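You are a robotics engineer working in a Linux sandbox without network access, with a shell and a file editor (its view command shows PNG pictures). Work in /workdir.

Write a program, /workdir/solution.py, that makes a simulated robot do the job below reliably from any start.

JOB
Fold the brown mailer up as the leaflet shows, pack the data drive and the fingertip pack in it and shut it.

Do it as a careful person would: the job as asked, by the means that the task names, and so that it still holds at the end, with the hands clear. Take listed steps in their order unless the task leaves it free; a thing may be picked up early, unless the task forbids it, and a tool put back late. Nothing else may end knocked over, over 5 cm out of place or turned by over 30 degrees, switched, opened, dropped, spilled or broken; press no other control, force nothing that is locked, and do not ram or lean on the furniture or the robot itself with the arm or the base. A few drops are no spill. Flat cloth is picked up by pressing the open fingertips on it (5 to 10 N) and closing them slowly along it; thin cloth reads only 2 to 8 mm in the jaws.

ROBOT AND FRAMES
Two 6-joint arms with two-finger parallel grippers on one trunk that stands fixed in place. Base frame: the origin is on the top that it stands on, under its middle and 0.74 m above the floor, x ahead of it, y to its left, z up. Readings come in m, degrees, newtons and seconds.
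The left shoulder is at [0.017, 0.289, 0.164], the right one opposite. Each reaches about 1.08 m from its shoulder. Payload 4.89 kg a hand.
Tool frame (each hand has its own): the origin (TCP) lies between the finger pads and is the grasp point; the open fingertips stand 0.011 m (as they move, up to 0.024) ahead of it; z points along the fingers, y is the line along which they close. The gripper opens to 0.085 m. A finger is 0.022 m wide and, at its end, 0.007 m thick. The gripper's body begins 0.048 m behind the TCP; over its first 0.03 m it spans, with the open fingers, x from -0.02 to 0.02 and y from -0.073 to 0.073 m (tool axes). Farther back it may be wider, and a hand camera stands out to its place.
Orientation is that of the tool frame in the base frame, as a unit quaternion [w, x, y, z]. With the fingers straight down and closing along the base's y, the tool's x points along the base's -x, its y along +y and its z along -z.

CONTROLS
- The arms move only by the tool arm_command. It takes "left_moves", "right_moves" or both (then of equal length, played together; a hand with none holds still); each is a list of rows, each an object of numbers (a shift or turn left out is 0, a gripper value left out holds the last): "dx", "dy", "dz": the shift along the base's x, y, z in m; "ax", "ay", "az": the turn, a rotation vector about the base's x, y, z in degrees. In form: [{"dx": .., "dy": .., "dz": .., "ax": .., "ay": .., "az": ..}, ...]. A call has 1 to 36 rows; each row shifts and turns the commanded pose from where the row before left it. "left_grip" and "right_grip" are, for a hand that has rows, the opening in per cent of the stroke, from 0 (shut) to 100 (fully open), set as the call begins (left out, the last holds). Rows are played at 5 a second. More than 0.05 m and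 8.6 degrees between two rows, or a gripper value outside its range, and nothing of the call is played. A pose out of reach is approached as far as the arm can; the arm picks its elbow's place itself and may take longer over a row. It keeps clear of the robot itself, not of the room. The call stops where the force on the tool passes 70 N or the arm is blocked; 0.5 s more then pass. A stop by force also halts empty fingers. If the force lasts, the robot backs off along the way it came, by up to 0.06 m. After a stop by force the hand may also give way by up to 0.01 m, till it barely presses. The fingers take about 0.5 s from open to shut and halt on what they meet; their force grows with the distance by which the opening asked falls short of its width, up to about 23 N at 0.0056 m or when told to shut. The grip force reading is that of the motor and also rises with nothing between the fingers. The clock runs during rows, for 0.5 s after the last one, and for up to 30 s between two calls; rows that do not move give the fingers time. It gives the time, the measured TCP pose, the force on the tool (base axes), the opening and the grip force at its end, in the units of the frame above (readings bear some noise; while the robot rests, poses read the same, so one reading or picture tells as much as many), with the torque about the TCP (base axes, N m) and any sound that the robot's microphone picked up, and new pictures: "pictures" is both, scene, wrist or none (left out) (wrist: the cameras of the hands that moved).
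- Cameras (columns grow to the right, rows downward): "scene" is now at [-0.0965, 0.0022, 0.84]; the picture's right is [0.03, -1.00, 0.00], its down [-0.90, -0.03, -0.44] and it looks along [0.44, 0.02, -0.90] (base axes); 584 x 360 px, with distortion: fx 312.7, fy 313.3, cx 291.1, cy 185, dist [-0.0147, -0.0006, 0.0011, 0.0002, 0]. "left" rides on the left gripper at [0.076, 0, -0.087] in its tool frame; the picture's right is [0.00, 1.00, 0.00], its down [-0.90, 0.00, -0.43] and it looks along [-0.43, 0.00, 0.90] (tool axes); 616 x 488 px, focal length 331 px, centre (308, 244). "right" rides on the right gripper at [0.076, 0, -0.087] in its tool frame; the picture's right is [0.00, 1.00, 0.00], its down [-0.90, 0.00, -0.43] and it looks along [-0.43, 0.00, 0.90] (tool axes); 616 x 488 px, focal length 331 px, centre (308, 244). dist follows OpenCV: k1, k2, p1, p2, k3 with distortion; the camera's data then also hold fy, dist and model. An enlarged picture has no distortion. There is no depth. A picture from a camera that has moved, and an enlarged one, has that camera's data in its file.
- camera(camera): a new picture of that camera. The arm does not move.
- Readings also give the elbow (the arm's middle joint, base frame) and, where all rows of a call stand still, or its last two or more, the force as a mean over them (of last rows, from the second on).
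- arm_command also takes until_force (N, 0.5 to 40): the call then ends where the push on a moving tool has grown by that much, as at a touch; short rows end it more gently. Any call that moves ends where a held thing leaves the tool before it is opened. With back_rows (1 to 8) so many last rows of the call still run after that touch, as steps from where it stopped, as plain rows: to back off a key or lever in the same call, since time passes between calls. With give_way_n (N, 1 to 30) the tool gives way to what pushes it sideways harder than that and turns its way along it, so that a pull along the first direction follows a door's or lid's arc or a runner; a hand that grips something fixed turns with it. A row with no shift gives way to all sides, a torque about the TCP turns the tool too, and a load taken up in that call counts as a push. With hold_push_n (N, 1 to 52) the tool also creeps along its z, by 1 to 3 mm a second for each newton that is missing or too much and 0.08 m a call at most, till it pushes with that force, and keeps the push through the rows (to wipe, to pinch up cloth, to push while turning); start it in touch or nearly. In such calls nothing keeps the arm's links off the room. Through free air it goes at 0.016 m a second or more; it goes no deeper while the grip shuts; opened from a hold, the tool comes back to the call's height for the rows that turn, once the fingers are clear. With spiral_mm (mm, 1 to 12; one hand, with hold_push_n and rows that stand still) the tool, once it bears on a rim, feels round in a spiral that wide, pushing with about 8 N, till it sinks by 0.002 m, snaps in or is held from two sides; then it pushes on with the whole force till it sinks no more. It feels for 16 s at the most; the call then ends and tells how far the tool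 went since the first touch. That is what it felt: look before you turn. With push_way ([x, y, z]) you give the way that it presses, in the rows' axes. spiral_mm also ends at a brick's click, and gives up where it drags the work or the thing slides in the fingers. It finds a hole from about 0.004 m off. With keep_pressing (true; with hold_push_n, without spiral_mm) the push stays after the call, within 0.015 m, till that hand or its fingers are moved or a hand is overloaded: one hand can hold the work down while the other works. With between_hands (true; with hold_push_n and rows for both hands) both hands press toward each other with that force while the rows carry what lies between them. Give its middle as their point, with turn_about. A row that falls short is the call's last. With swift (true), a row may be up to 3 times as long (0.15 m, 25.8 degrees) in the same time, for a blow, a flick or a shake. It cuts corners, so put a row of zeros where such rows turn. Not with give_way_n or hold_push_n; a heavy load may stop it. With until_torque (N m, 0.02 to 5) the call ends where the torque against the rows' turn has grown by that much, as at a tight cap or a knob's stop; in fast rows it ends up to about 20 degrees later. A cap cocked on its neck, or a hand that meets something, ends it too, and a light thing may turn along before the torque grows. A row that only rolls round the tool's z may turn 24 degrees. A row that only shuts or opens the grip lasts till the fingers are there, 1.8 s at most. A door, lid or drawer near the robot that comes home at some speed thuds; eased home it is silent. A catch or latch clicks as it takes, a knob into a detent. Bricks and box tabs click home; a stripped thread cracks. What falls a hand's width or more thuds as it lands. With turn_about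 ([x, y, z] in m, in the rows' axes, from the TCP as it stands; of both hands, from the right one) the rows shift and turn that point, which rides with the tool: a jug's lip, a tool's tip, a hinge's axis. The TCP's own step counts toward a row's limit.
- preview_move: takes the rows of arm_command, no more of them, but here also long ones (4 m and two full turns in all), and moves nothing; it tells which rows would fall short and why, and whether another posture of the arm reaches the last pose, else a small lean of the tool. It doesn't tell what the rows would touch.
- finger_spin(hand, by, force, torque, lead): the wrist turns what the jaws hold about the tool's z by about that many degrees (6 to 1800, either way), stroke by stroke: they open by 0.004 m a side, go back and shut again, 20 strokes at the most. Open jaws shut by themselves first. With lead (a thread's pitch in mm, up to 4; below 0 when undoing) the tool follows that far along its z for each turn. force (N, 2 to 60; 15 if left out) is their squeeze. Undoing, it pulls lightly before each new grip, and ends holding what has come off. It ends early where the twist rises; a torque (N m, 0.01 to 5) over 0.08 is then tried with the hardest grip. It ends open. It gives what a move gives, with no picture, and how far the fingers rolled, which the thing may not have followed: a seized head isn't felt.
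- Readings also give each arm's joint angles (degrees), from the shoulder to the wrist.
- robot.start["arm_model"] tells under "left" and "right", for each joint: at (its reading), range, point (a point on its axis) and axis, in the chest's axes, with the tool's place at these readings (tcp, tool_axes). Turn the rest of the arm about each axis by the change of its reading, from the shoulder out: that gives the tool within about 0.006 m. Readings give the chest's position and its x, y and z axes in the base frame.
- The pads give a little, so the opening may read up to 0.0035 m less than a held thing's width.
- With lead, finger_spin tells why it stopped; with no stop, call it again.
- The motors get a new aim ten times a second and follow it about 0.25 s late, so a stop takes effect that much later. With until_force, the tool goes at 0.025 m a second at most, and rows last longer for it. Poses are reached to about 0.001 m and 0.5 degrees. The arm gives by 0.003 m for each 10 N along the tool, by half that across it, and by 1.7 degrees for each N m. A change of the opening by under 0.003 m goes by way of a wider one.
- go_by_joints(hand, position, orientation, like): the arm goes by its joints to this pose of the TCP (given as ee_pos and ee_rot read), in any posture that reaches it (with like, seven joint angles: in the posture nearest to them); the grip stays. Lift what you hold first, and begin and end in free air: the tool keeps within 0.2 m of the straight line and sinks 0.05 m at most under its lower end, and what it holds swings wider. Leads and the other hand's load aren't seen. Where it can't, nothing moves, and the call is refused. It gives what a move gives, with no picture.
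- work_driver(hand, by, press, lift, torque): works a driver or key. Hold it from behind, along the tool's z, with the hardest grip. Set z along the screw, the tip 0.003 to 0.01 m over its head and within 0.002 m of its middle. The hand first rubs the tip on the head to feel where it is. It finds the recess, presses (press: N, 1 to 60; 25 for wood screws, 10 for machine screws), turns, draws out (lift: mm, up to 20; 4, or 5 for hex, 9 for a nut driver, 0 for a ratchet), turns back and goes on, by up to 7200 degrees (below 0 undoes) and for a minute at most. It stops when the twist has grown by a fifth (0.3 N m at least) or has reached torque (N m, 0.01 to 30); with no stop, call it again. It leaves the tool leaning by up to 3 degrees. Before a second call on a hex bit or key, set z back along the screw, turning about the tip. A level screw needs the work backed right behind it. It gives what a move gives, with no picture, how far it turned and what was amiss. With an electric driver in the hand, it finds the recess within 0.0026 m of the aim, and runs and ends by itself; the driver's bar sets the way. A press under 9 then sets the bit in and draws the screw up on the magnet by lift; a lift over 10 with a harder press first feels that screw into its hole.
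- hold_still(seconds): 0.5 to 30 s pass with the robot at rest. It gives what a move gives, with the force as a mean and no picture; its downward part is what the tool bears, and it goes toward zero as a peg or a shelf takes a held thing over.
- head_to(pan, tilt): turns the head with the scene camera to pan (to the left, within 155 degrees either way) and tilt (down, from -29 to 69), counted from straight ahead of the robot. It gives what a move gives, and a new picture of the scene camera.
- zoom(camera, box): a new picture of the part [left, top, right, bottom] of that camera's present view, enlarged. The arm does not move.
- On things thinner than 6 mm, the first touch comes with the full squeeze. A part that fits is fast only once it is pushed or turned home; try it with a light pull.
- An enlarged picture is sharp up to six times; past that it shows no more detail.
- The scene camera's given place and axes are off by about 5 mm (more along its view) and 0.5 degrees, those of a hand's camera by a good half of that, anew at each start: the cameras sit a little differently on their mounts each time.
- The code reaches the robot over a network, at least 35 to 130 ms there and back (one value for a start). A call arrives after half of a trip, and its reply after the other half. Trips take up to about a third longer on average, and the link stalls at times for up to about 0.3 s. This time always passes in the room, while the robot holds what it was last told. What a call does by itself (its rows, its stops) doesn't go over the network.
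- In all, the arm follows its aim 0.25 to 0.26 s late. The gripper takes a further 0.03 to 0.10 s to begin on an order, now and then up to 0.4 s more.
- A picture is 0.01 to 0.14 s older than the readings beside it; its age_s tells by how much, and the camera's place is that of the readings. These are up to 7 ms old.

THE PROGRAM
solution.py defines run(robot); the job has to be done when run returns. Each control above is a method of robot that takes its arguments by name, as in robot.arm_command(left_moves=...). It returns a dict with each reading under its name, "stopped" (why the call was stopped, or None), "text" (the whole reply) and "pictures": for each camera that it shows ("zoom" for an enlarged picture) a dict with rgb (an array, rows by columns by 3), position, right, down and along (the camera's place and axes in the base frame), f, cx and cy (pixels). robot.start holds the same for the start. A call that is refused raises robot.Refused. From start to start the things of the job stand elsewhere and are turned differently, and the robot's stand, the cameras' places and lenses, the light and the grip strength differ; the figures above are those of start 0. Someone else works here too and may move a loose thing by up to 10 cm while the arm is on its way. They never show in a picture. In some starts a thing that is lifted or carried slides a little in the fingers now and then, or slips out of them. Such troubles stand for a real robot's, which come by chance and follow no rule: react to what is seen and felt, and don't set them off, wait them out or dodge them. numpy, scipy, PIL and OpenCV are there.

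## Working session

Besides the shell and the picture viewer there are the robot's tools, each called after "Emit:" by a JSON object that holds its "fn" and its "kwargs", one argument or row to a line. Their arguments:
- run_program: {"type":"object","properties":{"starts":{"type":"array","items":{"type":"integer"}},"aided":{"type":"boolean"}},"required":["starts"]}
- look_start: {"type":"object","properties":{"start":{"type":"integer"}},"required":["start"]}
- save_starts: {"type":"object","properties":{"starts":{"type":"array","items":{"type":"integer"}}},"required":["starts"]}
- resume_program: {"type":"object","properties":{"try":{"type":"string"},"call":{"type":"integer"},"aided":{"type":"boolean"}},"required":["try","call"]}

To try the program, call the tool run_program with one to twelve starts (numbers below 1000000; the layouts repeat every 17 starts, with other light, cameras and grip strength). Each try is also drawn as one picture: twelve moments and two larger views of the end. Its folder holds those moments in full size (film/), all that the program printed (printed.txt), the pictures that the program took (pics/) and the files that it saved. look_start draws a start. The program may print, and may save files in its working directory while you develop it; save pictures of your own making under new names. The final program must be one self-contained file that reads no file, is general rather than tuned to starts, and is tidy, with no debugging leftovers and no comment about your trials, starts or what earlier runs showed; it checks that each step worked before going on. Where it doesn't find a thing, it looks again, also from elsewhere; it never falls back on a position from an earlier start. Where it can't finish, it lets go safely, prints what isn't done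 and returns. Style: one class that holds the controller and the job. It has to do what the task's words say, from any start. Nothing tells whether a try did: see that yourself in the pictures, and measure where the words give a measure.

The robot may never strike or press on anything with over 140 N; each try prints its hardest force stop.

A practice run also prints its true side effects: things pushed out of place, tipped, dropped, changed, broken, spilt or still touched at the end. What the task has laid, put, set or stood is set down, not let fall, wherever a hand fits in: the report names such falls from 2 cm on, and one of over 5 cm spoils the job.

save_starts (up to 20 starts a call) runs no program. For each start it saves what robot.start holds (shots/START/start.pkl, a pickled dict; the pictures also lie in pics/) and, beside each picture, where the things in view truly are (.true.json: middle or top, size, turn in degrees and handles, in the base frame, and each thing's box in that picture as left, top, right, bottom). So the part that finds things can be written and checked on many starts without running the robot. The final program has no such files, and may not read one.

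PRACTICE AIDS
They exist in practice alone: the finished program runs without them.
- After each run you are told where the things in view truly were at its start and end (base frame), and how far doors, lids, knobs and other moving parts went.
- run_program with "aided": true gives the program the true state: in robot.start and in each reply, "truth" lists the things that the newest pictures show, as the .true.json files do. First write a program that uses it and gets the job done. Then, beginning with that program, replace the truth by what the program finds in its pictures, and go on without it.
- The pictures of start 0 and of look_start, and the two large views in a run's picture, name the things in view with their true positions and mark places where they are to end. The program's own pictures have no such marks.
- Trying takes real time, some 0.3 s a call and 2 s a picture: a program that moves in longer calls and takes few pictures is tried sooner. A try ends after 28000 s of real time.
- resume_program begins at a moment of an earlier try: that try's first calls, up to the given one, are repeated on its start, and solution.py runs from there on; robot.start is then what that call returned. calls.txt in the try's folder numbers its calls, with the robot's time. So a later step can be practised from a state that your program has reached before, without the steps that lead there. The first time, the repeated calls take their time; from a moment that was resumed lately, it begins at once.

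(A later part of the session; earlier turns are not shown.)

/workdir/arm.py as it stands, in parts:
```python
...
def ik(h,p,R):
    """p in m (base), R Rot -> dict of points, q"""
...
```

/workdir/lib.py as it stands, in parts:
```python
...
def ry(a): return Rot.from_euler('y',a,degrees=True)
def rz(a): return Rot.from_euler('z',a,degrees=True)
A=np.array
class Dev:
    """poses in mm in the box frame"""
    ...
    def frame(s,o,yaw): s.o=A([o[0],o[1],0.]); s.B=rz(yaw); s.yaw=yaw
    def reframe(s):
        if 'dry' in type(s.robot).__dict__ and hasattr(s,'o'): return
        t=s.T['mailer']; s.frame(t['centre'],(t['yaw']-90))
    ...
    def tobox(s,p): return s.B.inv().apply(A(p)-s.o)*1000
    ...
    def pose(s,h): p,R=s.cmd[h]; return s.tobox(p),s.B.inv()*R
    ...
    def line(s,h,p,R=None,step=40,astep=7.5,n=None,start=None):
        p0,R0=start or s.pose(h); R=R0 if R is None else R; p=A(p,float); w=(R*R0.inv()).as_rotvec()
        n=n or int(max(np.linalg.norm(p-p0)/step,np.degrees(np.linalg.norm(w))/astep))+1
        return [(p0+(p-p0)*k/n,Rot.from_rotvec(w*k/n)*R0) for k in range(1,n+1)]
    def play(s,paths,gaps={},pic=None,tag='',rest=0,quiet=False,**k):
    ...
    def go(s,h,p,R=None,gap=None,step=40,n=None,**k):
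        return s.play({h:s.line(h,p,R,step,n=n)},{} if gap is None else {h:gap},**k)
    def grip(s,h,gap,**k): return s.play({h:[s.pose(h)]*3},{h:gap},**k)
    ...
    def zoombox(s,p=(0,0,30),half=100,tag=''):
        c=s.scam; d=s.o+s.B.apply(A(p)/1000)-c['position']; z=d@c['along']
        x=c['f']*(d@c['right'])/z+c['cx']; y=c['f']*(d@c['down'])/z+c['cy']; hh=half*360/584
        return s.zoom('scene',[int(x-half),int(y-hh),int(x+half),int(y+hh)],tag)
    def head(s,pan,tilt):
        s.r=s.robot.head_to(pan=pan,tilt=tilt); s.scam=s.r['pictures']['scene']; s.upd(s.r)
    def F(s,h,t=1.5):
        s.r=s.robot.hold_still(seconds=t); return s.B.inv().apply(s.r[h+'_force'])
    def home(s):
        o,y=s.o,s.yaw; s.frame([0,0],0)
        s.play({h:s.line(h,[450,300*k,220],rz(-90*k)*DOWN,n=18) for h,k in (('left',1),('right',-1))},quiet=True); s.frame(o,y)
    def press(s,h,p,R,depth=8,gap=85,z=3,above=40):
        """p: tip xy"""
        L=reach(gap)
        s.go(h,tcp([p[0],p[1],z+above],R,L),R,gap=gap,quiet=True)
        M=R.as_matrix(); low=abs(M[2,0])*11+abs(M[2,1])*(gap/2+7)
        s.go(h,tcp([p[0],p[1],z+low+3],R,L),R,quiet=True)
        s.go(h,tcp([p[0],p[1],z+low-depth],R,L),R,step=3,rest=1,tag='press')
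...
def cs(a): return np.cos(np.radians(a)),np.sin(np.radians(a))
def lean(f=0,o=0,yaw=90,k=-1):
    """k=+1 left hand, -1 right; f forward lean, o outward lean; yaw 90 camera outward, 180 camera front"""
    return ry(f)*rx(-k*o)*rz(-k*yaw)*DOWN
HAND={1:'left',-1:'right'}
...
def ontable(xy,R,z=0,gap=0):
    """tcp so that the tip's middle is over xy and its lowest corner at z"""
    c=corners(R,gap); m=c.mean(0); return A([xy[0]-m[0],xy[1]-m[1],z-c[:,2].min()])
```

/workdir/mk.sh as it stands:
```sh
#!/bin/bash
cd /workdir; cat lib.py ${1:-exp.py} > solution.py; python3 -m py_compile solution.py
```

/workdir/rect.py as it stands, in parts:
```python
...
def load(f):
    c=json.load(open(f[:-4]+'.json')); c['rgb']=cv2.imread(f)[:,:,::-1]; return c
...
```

Emit:
{"fn": "run_program", "kwargs": {
  "starts": [11],
  "aided": true
}}

```text
start 11: the program ran to its end; ended at 66 s after 38 calls; force stops 1, the hardest at 70 N; side effects: none; picture: runs/015_start11/film.png
truly, at the start (base frame, m): brown mailer middle [0.17, -0.001, 0.002], turned 79.0 degrees; data drive middle [0.241, -0.348, 0.008], turned 160.0 degrees; brown mailer inside top [0.166, 0.0, 0.003], turned 79.0 degrees; fingertip pack middle [0.04, 0.245, 0.01], turned 109.0 degrees
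truly, at the end (base frame, m): brown mailer middle [0.254, 0.003, 0.016], turned 84.0 degrees; data drive middle [0.241, -0.348, 0.008], turned 160.0 degrees; brown mailer inside top [0.25, 0.004, 0.016], turned 84.0 degrees; fingertip pack middle [0.04, 0.245, 0.01], turned 109.0 degrees; brown mailer left front ear middle [0.313, -0.139, 0.059], turned to 0.1 degrees (shut 90.0, open 0.0); brown mailer right inner wall middle [0.277, 0.211, 0.016], turned to 0.0 degrees (shut 90.0, open 0.0); brown mailer left inner wall middle [0.231, -0.205, 0.016], turned to 0.0 degrees (shut 90.0, open 0.0); brown mailer left wall top middle [0.234, -0.171, 0.016], turned to 0.0 degrees (shut 90.0, open 0.0); brown mailer left outer wall middle [0.238, -0.136, 0.016], turned to 0.0 degrees (shut 90.0, open 0.0); brown mailer right wall top middle [0.273, 0.177, 0.016], turned to 0.1 degrees (shut 90.0, open 0.0); brown mailer right back ear middle [0.174, 0.148, 0.003], turned to 0.9 degrees (shut 90.0, open 0.0); brown mailer front wall middle [0.328, -0.005, 0.06], turned to 60.0 degrees (shut 90.0, open 0.0); brown mailer right outer wall middle [0.27, 0.142, 0.016], turned to 0.1 degrees (shut 90.0, open 0.0); brown mailer right lid wing middle [0.074, 0.145, 0.003], turned to 1.2 degrees (shut 90.0, open 0.0); brown mailer right front ear middle [0.343, 0.129, 0.059], turned to 0.1 degrees (shut 90.0, open 0.0); brown mailer left back ear middle [0.144, -0.12, 0.003], turned to 0.0 degrees (shut 90.0, open 0.0)
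truly, parts that move: brown mailer right front ear turns from 90 (shut) to 0 (open) degrees: -0 at the start, -0 to 0.1 on the way, 0.1 at the end; brown mailer left front ear turns from 90 (shut) to 0 (open) degrees: -0 at the start, -0 to 0.1 on the way, 0.1 at the end; brown mailer right inner wall turns from 90 (shut) to 0 (open) degrees: 0 at the start, 0 to 0 on the way, 0 at the end; brown mailer right wall top turns from 90 (shut) to 0 (open) degrees: 0 at the start, 0 to 0.1 on the way, 0.1 at the end; brown mailer right outer wall turns from 90 (shut) to 0 (open) degrees: 0 at the start, 0 to 2 on the way, 0.1 at the end; brown mailer left inner wall turns from 90 (shut) to 0 (open) degrees: 0 at the start, 0 to 0 on the way, 0 at the end; brown mailer front wall turns from 90 (shut) to 0 (open) degrees: 0 at the start, -0.8 to 117.2 on the way, 60 at the end; brown mailer left wall top turns from 90 (shut) to 0 (open) degrees: 0 at the start, 0 to 0 on the way, 0 at the end
10s table: L[-81.7 188.3  25.1] err[-0.4  1.4  0.6] F[-1.3  1.4  9.1] g0.2 R[  88.8 -185.7   25.7] err[0.5 0.4 1.5] F[-1.1 -0.7  4.4] g0.0 
12s cage: L[-72.2 178.5  25.1] err[-1.4  2.1  0.6] F[-3.2  3.8  9. ] g0.2 R[  78.  -174.8   25.5] err[0.3 0.7 1.3] F[ 0.8 -3.1  2.9] g0.0 
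14s move: L[-54.9 179.4  25.2] F[-0.2 -0.1  1.6] g0.2 R[ 111.  -167.1   25.4] F[-1.8 -1.   3.6] g0.0 stops so far: 1, the hardest at 70 N | stopped in row 5 (right hand): the force on the tool passed its limit at 70 N (the readings are from after the stop); the commanded pose is now the measured one
   T  [box [-26.   3.   2.] yaw -6 tilt 0]
24s in: R[121.3 -50.7   1.9] F[ 0.1 -0.7  0.1] g30.0 stops so far: 1, the hardest at 70 N
25s pinch: R[121.2 -49.8   1.8] F[-0.7  0.4  0.3] g3.1 stops so far: 1, the hardest at 70 N
   T  [box [0. 0. 2.] yaw 0 tilt 0]
29s press: L[-105.3   68.    28.8] err[-0.3 -0.2  6.7] F[-4.1  2.  20.2] g0.2 stops so far: 1, the hardest at 70 N
33s base45: R[ 66.  -50.2 134.8] F[ 0.9  2.5 -3.2] g3.1 stops so far: 1, the hardest at 70 N
   T  BW=44 [box [-19.1   0.   49. ] yaw 0 tilt 45] ROW=1
37s base88: R[-55.6 -51.3 191. ] err[ 4.3 -1.3  2.1] aerr2.5 F[14.5 -4.1 -1. ] g5.0 stops so far: 1, the hardest at 70 N
   T  BW=78 FW=11 lid=1 [box [-63.   -3.6  70. ] yaw -6 tilt 79] RBE=1 RLW=1 ROW=2
40s back: R[ 27.7 -49.9 164.9] err[0.4 0.1 1. ] F[ 1.   0.2 -0.9] g3.2 stops so far: 1, the hardest at 70 N
49s down: R[179.7 -50.5   2.6] err[-1.3 -0.5  1.1] F[ 0.5  0.6 -0.1] g3.1 stops so far: 1, the hardest at 70 N
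   T  BW=9 [box [58.5 -1.9  2. ] yaw 0 tilt 1] RBE=1 RLW=1
51s home: R[119.7 -50.2   2.3] err[-1.3 -0.2  0.8] F[ 0.3  0.3 -0.4] g3.1 stops so far: 1, the hardest at 70 N
   T  BW=9 [box [-1.9 -1.2  2. ] yaw 0 tilt 0] RBE=1
57s front: R[ 39.9 -50.6  51.4] err[-1.  -0.6  1.8] F[ 0.4 -0.1  1.6] g3.1 stops so far: 1, the hardest at 70 N
   T  BW=8 FW=117 [box [-0.9 -1.1  2. ] yaw 0 tilt 0]
60s 90: R[ 65.9 -50.2  57.5] err[-0.6 -0.2  1.5] F[-0.   0.4  1. ] g3.1 stops so far: 1, the hardest at 70 N
   T  FW=60 [box [-9.9 -1.  16. ] yaw 0 tilt 12] RLW=1
```

View /workdir/runs/015_start11/film.png

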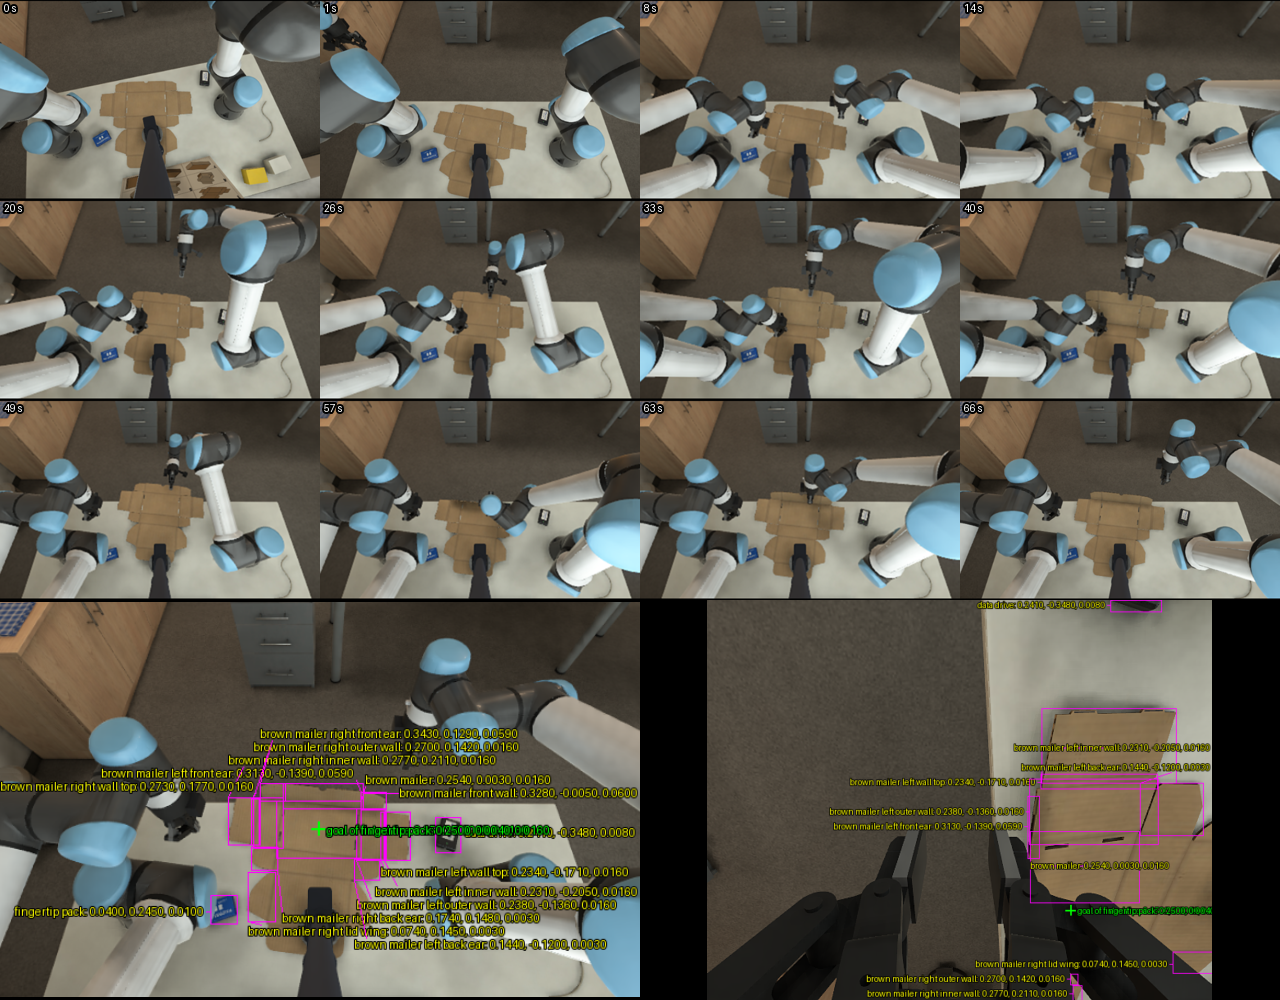

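```bash
cd /workdir; cut -c1-110 runs/015_start11/calls.txt; ls runs/015_start11/pics/*.png
```

```text
1 1.3 s head_to
2 5.5 s arm_command
3 8.0 s arm_command
4 9.0 s arm_command
5 10.5 s arm_command
6 12.1 s arm_command
7 13.7 s arm_command
8 15.2 s arm_command
9 16.4 s arm_command
10 16.6 s zoom
11 18.4 s arm_command
12 20.3 s arm_command
13 22.1 s arm_command
14 23.7 s arm_command
15 25.4 s arm_command
16 26.3 s arm_command
17 27.2 s arm_command
18 29.0 s arm_command
19 33.1 s arm_command
20 33.3 s zoom
21 37.1 s arm_command
22 37.3 s zoom
23 39.6 s arm_command
24 40.8 s arm_command
25 41.6 s arm_command
26 43.7 s arm_command
27 49.3 s arm_command
28 49.5 s zoom
29 51.4 s arm_command
30 51.5 s zoom
31 57.3 s arm_command
32 57.4 s zoom
33 59.7 s arm_command
34 61.2 s arm_command
35 62.5 s arm_command
36 63.5 s arm_command
37 65.1 s arm_command
38 65.3 s zoom
runs/015_start11/pics/000_left.png
runs/015_start11/pics/000_right.png
runs/015_start11/pics/000_scene.png
runs/015_start11/pics/001_scene.png
runs/015_start11/pics/012_zoom.png
runs/015_start11/pics/018_right.png
runs/015_start11/pics/025_zoom.png
runs/015_start11/pics/027_zoom.png
runs/015_start11/pics/035_zoom.png
runs/015_start11/pics/037_zoom.png
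runs/015_start11/pics/040_zoom.png
runs/015_start11/pics/047_zoom.png
```

```bash
cd /workdir; cat > exp.py <<'E'
E=0.335
def run(robot):
    d=Dev(robot,[0.17,-0.001],-11)
    sl=-1; X=E-0.04; Y=0
    S={1:sl,-1:-sl}; R={k:lean(14,-8,90,k) if S[k]<0 else lean(3,-10,90,k) for k in S}
    def P(k,c,z): return ontable([S[k]*(68+7+c),k*(167.2+11+c)],R[k],z)
    t=d.tobox([X,Y,0]); a=-d.yaw
    def mv(f0,f1,z,n,tag):
        d.play({HAND[k]:[(t*f+rz(a*f).apply(P(k,1.5,z[k])),rz(a*f)*R[k]) for f in np.linspace(f0,f1,n+1)[1:]] for k in S},rest=1,tag=tag)
    print({k:P(k,0,0)[2] for k in S})
    mv(0,0.15,{1:-1,-1:-1},8,'slow')
    mv(0.15,0.3,{1:-1,-1:-1},4,'mid')
    mv(0.3,0.3,{1:1.2,-1:1.2},2,'hover')
    for f in (0.3,0.5,0.7): mv(f,f+.2,{1:1.2,-1:1.2},4,'hover')
    mv(0.9,1,{1:1.2,-1:1.2},4,'hover')
    d.frame([X,Y],0)
    d.play({HAND[k]:d.line(HAND[k],P(k,8,100),R[k],n=6) for k in S},quiet=True); d.head(0,63); d.zoombox()
E
./mk.sh
```

```text
(no output)
```

Emit:
{"fn": "resume_program", "kwargs": {
  "try": "015_start11",
  "call": 6,
  "aided": true
}}

```text
start 11: the program ran to its end; ended at 27 s after 10 calls; force stops 0; side effects: none; picture: runs/016_start11/film.png
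truly, at the start (base frame, m): brown mailer middle [0.17, -0.001, 0.002], turned 79.0 degrees; data drive middle [0.241, -0.348, 0.008], turned 160.0 degrees; brown mailer inside top [0.166, 0.0, 0.003], turned 79.0 degrees; fingertip pack middle [0.04, 0.245, 0.01], turned 109.0 degrees
truly, at the end (base frame, m): brown mailer middle [0.291, 0.0, 0.002], turned 89.0 degrees; data drive middle [0.241, -0.348, 0.008], turned 160.0 degrees; brown mailer inside top [0.287, 0.0, 0.003], turned 89.0 degrees; fingertip pack middle [0.04, 0.245, 0.01], turned 109.0 degrees; brown mailer left front ear middle [0.386, -0.136, 0.001], turned to -0.2 degrees (shut 90.0, open 0.0); brown mailer right back ear middle [0.196, 0.136, 0.002], turned to -0.0 degrees (shut 90.0, open 0.0); brown mailer right wall top middle [0.293, 0.175, 0.002], turned to 0.1 degrees (shut 90.0, open 0.0); brown mailer right inner wall middle [0.294, 0.209, 0.002], turned to 0.0 degrees (shut 90.0, open 0.0); brown mailer right outer wall middle [0.293, 0.14, 0.002], turned to -0.0 degrees (shut 90.0, open 0.0); brown mailer left wall top middle [0.288, -0.175, 0.002], turned to 0.0 degrees (shut 90.0, open 0.0); brown mailer left inner wall middle [0.288, -0.209, 0.002], turned to 0.0 degrees (shut 90.0, open 0.0); brown mailer left outer wall middle [0.289, -0.14, 0.002], turned to 0.0 degrees (shut 90.0, open 0.0); brown mailer right lid wing middle [0.096, 0.123, 0.002], turned to 0.0 degrees (shut 90.0, open 0.0); brown mailer right front ear middle [0.389, 0.133, 0.001], turned to 0.0 degrees (shut 90.0, open 0.0); brown mailer front wall middle [0.389, -0.002, 0.001], turned to -0.1 degrees (shut 90.0, open 0.0); brown mailer back wall middle [0.193, 0.001, 0.002], turned to -0.0 degrees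 (shut 90.0, open 0.0)
truly, parts that move: brown mailer right front ear turns from 90 (shut) to 0 (open) degrees: -0 at the start, -0 to -0 on the way, 0 at the end; brown mailer left front ear turns from 90 (shut) to 0 (open) degrees: -0 at the start, -0.2 to 0.1 on the way, -0.2 at the end; brown mailer right inner wall turns from 90 (shut) to 0 (open) degrees: 0 at the start, 0 to 0 on the way, 0 at the end; brown mailer right wall top turns from 90 (shut) to 0 (open) degrees: 0 at the start, 0 to 0.1 on the way, 0.1 at the end; brown mailer right outer wall turns from 90 (shut) to 0 (open) degrees: 0 at the start, 0 to 0 on the way, -0 at the end; brown mailer left inner wall turns from 90 (shut) to 0 (open) degrees: 0 at the start, 0 to 0 on the way, 0 at the end; brown mailer front wall turns from 90 (shut) to 0 (open) degrees: 0 at the start, -0.1 to 0 on the way, -0.1 at the end; brown mailer left wall top turns from 90 (shut) to 0 (open) degrees: 0 at the start, 0 to 0 on the way, 0 at the end
{1: np.float64(26.047181409240324), -1: np.float64(25.680166856796212)}
14s slow: L[-58.1 177.4  25.3] F[-5.9  1.1 10. ] g0.0 R[ 100.1 -170.2   25.4] err[-1.  -0.7  0.7] F[-5.  -1.4  9.1] g0.2 
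16s mid: L[-43.6 179.   25.2] F[-7.5  0.1  9. ] g0.0 R[ 124.3 -163.8   25.4] F[-1.3 -2.6  8.2] g0.2 
17s hover: L[-42.5 179.1  25.5] err[ 1.6 -0.4 -1.7] F[0.4 0.3 0.6] g0.0 R[ 123.7 -164.1   25.6] err[-0.8 -0.8 -1.3] F[ 0.2  0.5 -0.4] g0.2 
19s hover: L[-25.1 180.4  25.3] err[ 1.  -0.8 -1.9] F[0.3 1.7 0.7] g0.0 R[ 155.4 -155.1   25.6] err[-0.1 -0.2 -1.3] F[-0.2 -0.4 -0.3] g0.2 
21s hover: L[ -7.7 182.   25.6] err[ 0.4 -0.7 -1.6] F[-1.   1.7 -0.2] g0.0 R[ 186.1 -147.1   25.8] err[-0.2 -0.9 -1.1] F[ 0.4 -1.7  0.4] g0.2 
22s hover: L[ 10.9 183.4  25.5] err[ 0.7 -0.5 -1.7] F[-1.6  0.9  0.8] g0.0 R[ 216.2 -138.    25.6] err[-0.8 -0.7 -1.3] F[ 1.  -0.9 -0.4] g0.2 
24s hover: L[ 19.8 184.1  25.5] err[ 0.5 -0.4 -1.7] F[-0.7  0.2 -0.1] g0.0 R[ 232.1 -132.9   26.3] F[-0.2  0.8  0.2] g0.2 
   T  [box [-4.  0.  2.] yaw -1 tilt 0]
```

```bash
cd /workdir
cat > exp.py <<'E'
def run(robot):
    d=Dev(robot); d.head(0,63)
    def front(th,v=-50): c,s=cs(th); return A([66.5+54.5*c,v,1.5+54.5*s]),lean(90-th)
    d.go('left',[0,260,150],lean(0,0,90,1),quiet=True)
    d.go('right',[200,-100,120],lean(45),gap=30,quiet=True)
    d.go('right',[175,-50,1.5],lean(90),quiet=True)
    d.go('right',*front(0),step=15,quiet=True)
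    a=0
    for th,t in ((90,0),(90,0),(90,15),(120,0),(120,15),(140,0),(140,15)):
        d.grip('right',0,quiet=True)
        d.play({'right':[front(x) for x in np.linspace(a,th,int(abs(th-a)/7.5)+2)[1:]]},quiet=True)
        if t: print('   F',d.F('right',2),d.B.inv().apply(d.r['right_moment'])*100,d.F('right',t),d.B.inv().apply(d.r['right_moment'])*100)
        d.play({'right':[front(x) for x in np.linspace(th,th-30,5)[1:]]},{'right':85},quiet=True)
        d.zoombox(tag=f'{th} {t}')
        a=d.T['front wall']['now']
        d.play({'right':[front(x) for x in np.linspace(th-30,a,6)[1:]]},quiet=True)
E
./mk.sh
```

```text
(no output)
```

Emit:
{"fn": "resume_program", "kwargs": {
  "try": "016_start11",
  "call": 16,
  "aided": true
}}

```text
start 11: the program crashed; ended at 82 s after 27 calls; force stops 0; side effects: none; picture: runs/017_start11/film.png
truly, at the start (base frame, m): brown mailer middle [0.17, -0.001, 0.002], turned 79.0 degrees; data drive middle [0.241, -0.348, 0.008], turned 160.0 degrees; brown mailer inside top [0.166, 0.0, 0.003], turned 79.0 degrees; fingertip pack middle [0.04, 0.245, 0.01], turned 109.0 degrees
truly, at the end (base frame, m): brown mailer middle [0.176, 0.008, 0.002], turned 84.0 degrees; data drive middle [0.241, -0.348, 0.008], turned 160.0 degrees; brown mailer inside top [0.172, 0.008, 0.003], turned 84.0 degrees; fingertip pack middle [0.04, 0.245, 0.01], turned 109.0 degrees; brown mailer front wall middle [0.267, -0.002, 0.02], turned to 35.6 degrees (shut 90.0, open 0.0); brown mailer left front ear middle [0.251, -0.136, 0.019], turned to -0.3 degrees (shut 90.0, open 0.0); brown mailer right inner wall middle [0.198, 0.215, 0.002], turned to 0.0 degrees (shut 90.0, open 0.0); brown mailer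 right front ear middle [0.281, 0.132, 0.019], turned to 0.0 degrees (shut 90.0, open 0.0); brown mailer right wall top middle [0.195, 0.181, 0.002], turned to 0.1 degrees (shut 90.0, open 0.0); brown mailer right outer wall middle [0.191, 0.147, 0.002], turned to -0.0 degrees (shut 90.0, open 0.0); brown mailer left outer wall middle [0.16, -0.132, 0.002], turned to -0.0 degrees (shut 90.0, open 0.0); brown mailer left wall top middle [0.156, -0.166, 0.002], turned to 0.0 degrees (shut 90.0, open 0.0); brown mailer left inner wall middle [0.153, -0.2, 0.002], turned to 0.0 degrees (shut 90.0, open 0.0); brown mailer right back ear middle [0.094, 0.152, 0.002], turned to 0.1 degrees (shut 90.0, open 0.0); brown mailer back wall middle [0.078, 0.018, 0.002], turned to -0.0 degrees (shut 90.0, open 0.0); brown mailer left back ear middle [0.065, -0.116, 0.002], turned to 0.1 degrees (shut 90.0, open 0.0)
truly, parts that move: brown mailer left front ear turns from 90 (shut) to 0 (open) degrees: -0 at the start, -0.3 to 0.1 on the way, -0.3 at the end; brown mailer right back ear turns from 90 (shut) to 0 (open) degrees: 0 at the start, 0 to 0.2 on the way, 0.1 at the end; brown mailer right wall top turns from 90 (shut) to 0 (open) degrees: 0 at the start, 0 to 0.1 on the way, 0.1 at the end; brown mailer left wall top turns from 90 (shut) to 0 (open) degrees: 0 at the start, 0 to 0 on the way, 0 at the end; brown mailer right inner wall turns from 90 (shut) to 0 (open) degrees: 0 at the start, 0 to 0 on the way, 0 at the end; brown mailer right outer wall turns from 90 (shut) to 0 (open) degrees: 0 at the start, 0 to 0 on the way, -0 at the end; brown mailer left outer wall turns from 90 (shut) to 0 (open) degrees: 0 at the start, 0 to 0.1 on the way, -0 at the end; brown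 mailer left inner wall turns from 90 (shut) to 0 (open) degrees: 0 at the start, 0 to 0 on the way, 0 at the end
   T 90 0 FW=43 [box [-22.    0.6   2. ] yaw -1 tilt 0]
   T 90 0 FW=43 [box [-26.   -0.5   2. ] yaw -1 tilt 0]
   F [ 2.5  0.8 11. ] [-3.6 33.9 -8. ] [2.6 0.7 9.8] [-5.5 29.9 -7. ]
   T 90 15 FW=40 [box [-42.   -2.7   2. ] yaw 0 tilt 0]
   T 120 0 FW=36 [box [-115.1    6.     2. ] yaw -5 tilt 0]
Traceback (most recent call last):
  File "solution.py", line 131, in run
    d.play({'right':[front(x) for x in np.linspace(th-30,a,6)[1:]]},quiet=True)
    ~~~~~~^^^^^^^^^^^^^^^^^^^^^^^^^^^^^^^^^^^^^^^^^^^^^^^^^^^^^^^^^^^^^^^^^^^^^
  File "solution.py", line 60, in play
    s.r=s.robot.arm_command(**kw); s.cmd.update(ends)
        ~~~~~~~~~~~~~~~~~~~^^^^^^
Refused: row 1 steps farther than a row can; nothing moved
```

```bash
cd /workdir; cat > exp.py <<'E'
def run(robot):
    d=Dev(robot); d.head(0,63)
    def front(th,v=-50): c,s=cs(th); return A([66.5+54.5*c,v,1.5+54.5*s]),lean(90-th)
    def arc(a,b,**k): d.play({'right':[front(x) for x in np.linspace(a,b,int(abs(b-a)/7.5)+2)[1:]]},**k)
    d.press('left',[0,205],lean(0,0,90,1),9)
    d.go('right',[200,-100,120],lean(45),gap=30,quiet=True)
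    d.go('right',[175,-50,1.5],lean(90),quiet=True)
    d.go('right',*front(0),step=15,quiet=True)
    a=0
    for th,t in ((90,0),(90,0),(90,15),(120,0),(120,15),(145,0),(145,15)):
        d.grip('right',0,quiet=True)
        arc(a,th,quiet=True)
        if t: print('   F',d.F('right',2),d.B.inv().apply(d.r['right_moment'])*100,d.F('right',t),d.B.inv().apply(d.r['right_moment'])*100); d.zoombox()
        arc(th,th-15,quiet=True)
        arc(th-15,th-40,gaps={'right':85},quiet=True)
        d.zoombox(tag=f'{th} {t}')
        a=d.T['front wall']['now']
        arc(th-40,a,quiet=True)
E
./mk.sh
```

```text
(no output)
```

Emit:
{"fn": "resume_program", "kwargs": {
  "try": "016_start11",
  "call": 16,
  "aided": true
}}

```text
start 11: the program ran to its end; ended at 152 s after 58 calls; force stops 0; side effects: lab mailer right inner is still touched; picture: runs/018_start11/film.png
truly, at the start (base frame, m): brown mailer middle [0.17, -0.001, 0.002], turned 79.0 degrees; data drive middle [0.241, -0.348, 0.008], turned 160.0 degrees; brown mailer inside top [0.166, 0.0, 0.003], turned 79.0 degrees; fingertip pack middle [0.04, 0.245, 0.01], turned 109.0 degrees
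truly, at the end (base frame, m): brown mailer middle [0.293, -0.001, 0.002], turned 89.0 degrees; data drive middle [0.241, -0.348, 0.008], turned 160.0 degrees; brown mailer inside top [0.289, -0.001, 0.003], turned 89.0 degrees; fingertip pack middle [0.04, 0.245, 0.01], turned 109.0 degrees; brown mailer right inner wall middle [0.296, 0.209, 0.001], turned to 0.6 degrees (shut 90.0, open 0.0); brown mailer right wall top middle [0.295, 0.174, 0.001], turned to -0.6 degrees (shut 90.0, open 0.0); brown mailer front wall middle [0.361, -0.002, 0.033], turned to 86.1 degrees (shut 90.0, open 0.0); brown mailer right outer wall middle [0.295, 0.139, 0.002], turned to -0.0 degrees (shut 90.0, open 0.0); brown mailer left front ear middle [0.363, -0.136, 0.031], turned to -7.5 degrees (shut 90.0, open 0.0); brown mailer right front ear middle [0.367, 0.133, 0.031], turned to -7.5 degrees (shut 90.0, open 0.0); brown mailer right back ear middle [0.198, 0.136, 0.002], turned to 0.3 degrees (shut 90.0, open 0.0); brown mailer left outer wall middle [0.291, -0.141, 0.002], turned to 0.1 degrees (shut 90.0, open 0.0); brown mailer left wall top middle [0.29, -0.175, 0.002], turned to 0.2 degrees (shut 90.0, open 0.0); brown mailer left inner wall middle [0.29, -0.21, 0.002], turned to 0.1 degrees (shut 90.0, open 0.0); brown mailer back wall middle [0.195, 0.001, 0.002], turned to -0.0 degrees (shut 90.0, open 0.0); brown mailer left back ear middle [0.194, -0.134, 0.002], turned to 0.1 degrees (shut 90.0, open 0.0)
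truly, parts that move: brown mailer left front ear turns from 90 (shut) to 0 (open) degrees: -0.3 at the start, -18.5 to -0.2 on the way, -7.5 at the end; brown mailer right back ear turns from 90 (shut) to 0 (open) degrees: 0 at the start, 0 to 0.3 on the way, 0.3 at the end; brown mailer right wall top turns from 90 (shut) to 0 (open) degrees: 0 at the start, -0.6 to 0 on the way, -0.6 at the end; brown mailer right inner wall turns from 90 (shut) to 0 (open) degrees: 0 at the start, 0 to 0.7 on the way, 0.6 at the end; brown mailer right outer wall turns from 90 (shut) to 0 (open) degrees: -0 at the start, -0.4 to 0.2 on the way, -0 at the end; brown mailer left wall top turns from 90 (shut) to 0 (open) degrees: 0 at the start, 0 to 0.2 on the way, 0.2 at the end; brown mailer left inner wall turns from 90 (shut) to 0 (open) degrees: -0 at the start, -0 to 0.1 on the way, 0.1 at the end; brown mailer left outer wall turns from 90 (shut) to 0 (open) degrees: 0 at the start, -0.2 to 0.1 on the way, 0.1 at the end
32s press: L[  0.4 205.4  13. ] err[0.4 0.4 8. ] F[-6.1  2.7 25.3] g85.6 
   T 90 0 FW=44 [box [0. 0. 2.] yaw 0 tilt 0]
   T 90 0 FW=46 [box [ 0. -1.  2.] yaw 0 tilt 0]
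   F [ 2.4 -0.4  0. ] [  3.    2.1 -16. ] [ 1.7 -0.9  0. ] [  0.8  11.  -15. ]
   T  FW=90 [box [ 0. -1.  2.] yaw 0 tilt 0]
   T 90 15 FW=52 [box [ 0. -1.  2.] yaw 0 tilt 0]
   T 120 0 FW=60 [box [ 0. -1.  2.] yaw 0 tilt 0]
   F [-0.2 -0.6  0.3] [ 2.8 11.1 -1. ] [ 0.8 -0.7  0.5] [ 2.8 14.1  1. ]
   T  FW=120 [box [ 1. -1.  2.] yaw 0 tilt 0]
   T 120 15 FW=70 [box [ 0. -1.  2.] yaw 0 tilt 0]
   T 145 0 FW=76 LFE=-1 [box [ 1. -1.  2.] yaw 0 tilt 0] RFE=-1
   F [-1.2 -2.5  3.5] [ -7.6  34.9 -25. ] [1.2 2.  2.9] [-26.3  17.5 -73. ]
   T  FW=144 LFE=-18 [box [ 1. -1.  2.] yaw 0 tilt 0] RFE=-18
   T 145 15 FW=86 LFE=-8 [box [ 2. -1.  2.] yaw 0 tilt 0] RFE=-8
```

```bash
cd /workdir
sed -i 's/for th,t in .*/for th,t in ((130,0),(130,8),(130,20),(130,30),(130,60),(130,120)):/; s/        if t: print.*/        for i in range(0,t,30): d.F("right",min(30,t-i))/' exp.py; ./mk.sh
```

```text
(no output)
```

Emit:
{"fn": "resume_program", "kwargs": {
  "try": "016_start11",
  "call": 16,
  "aided": true
}}

```text
start 11: the program ran to its end; ended at 332 s after 52 calls; force stops 0; side effects: lab mailer right inner is still touched; picture: runs/019_start11/film.png
truly, at the start (base frame, m): brown mailer middle [0.17, -0.001, 0.002], turned 79.0 degrees; data drive middle [0.241, -0.348, 0.008], turned 160.0 degrees; brown mailer inside top [0.166, 0.0, 0.003], turned 79.0 degrees; fingertip pack middle [0.04, 0.245, 0.01], turned 109.0 degrees
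truly, at the end (base frame, m): brown mailer middle [0.292, -0.001, 0.002], turned 89.0 degrees; data drive middle [0.241, -0.348, 0.008], turned 160.0 degrees; brown mailer inside top [0.288, 0.0, 0.003], turned 89.0 degrees; fingertip pack middle [0.04, 0.245, 0.01], turned 109.0 degrees; brown mailer right inner wall middle [0.296, 0.209, 0.001], turned to 0.6 degrees (shut 90.0, open 0.0); brown mailer right wall top middle [0.295, 0.174, 0.001], turned to -0.5 degrees (shut 90.0, open 0.0); brown mailer front wall middle [0.365, -0.002, 0.032], turned to 77.2 degrees (shut 90.0, open 0.0); brown mailer right outer wall middle [0.295, 0.139, 0.002], turned to -0.0 degrees (shut 90.0, open 0.0); brown mailer left front ear middle [0.363, -0.137, 0.031], turned to -0.2 degrees (shut 90.0, open 0.0); brown mailer right front ear middle [0.368, 0.133, 0.031], turned to 0.0 degrees (shut 90.0, open 0.0); brown mailer right back ear middle [0.198, 0.136, 0.002], turned to 0.1 degrees (shut 90.0, open 0.0); brown mailer left outer wall middle [0.29, -0.14, 0.002], turned to 0.2 degrees (shut 90.0, open 0.0); brown mailer left wall top middle [0.289, -0.175, 0.002], turned to -0.0 degrees (shut 90.0, open 0.0); brown mailer left inner wall middle [0.288, -0.21, 0.002], turned to -0.0 degrees (shut 90.0, open 0.0); brown mailer back wall middle [0.194, 0.001, 0.002], turned to -0.0 degrees (shut 90.0, open 0.0); brown mailer left back ear middle [0.193, -0.134, 0.002], turned to 0.1 degrees (shut 90.0, open 0.0)
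truly, parts that move: brown mailer left front ear turns from 90 (shut) to 0 (open) degrees: -0.3 at the start, -0.3 to -0.2 on the way, -0.2 at the end; brown mailer right back ear turns from 90 (shut) to 0 (open) degrees: 0 at the start, 0 to 0.1 on the way, 0.1 at the end; brown mailer right wall top turns from 90 (shut) to 0 (open) degrees: 0 at the start, -0.6 to 0 on the way, -0.5 at the end; brown mailer right inner wall turns from 90 (shut) to 0 (open) degrees: 0 at the start, 0 to 0.7 on the way, 0.6 at the end; brown mailer right outer wall turns from 90 (shut) to 0 (open) degrees: -0 at the start, -0.7 to -0 on the way, -0 at the end; brown mailer left wall top turns from 90 (shut) to 0 (open) degrees: 0 at the start, 0 to 0 on the way, -0 at the end; brown mailer left inner wall turns from 90 (shut) to 0 (open) degrees: -0 at the start, -0 to -0 on the way, -0 at the end; brown mailer left outer wall turns from 90 (shut) to 0 (open) degrees: 0 at the start, -0.2 to 0.2 on the way, 0.2 at the end
32s press: L[  0.4 205.4  13. ] err[0.4 0.4 8. ] F[-6.1  2.7 25.3] g85.6 
   T 130 0 FW=65 [box [1. 0. 2.] yaw 0 tilt 0]
   T 130 8 FW=76 [box [1. 0. 2.] yaw 0 tilt 0]
   T 130 20 FW=77 [box [1. 0. 2.] yaw 0 tilt 0]
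   T 130 30 FW=77 [box [1. 0. 2.] yaw 0 tilt 0]
   T 130 60 FW=77 [box [1. 0. 2.] yaw 0 tilt 0]
   T 130 120 FW=77 [box [ 1. -1.  2.] yaw 0 tilt 0]
```

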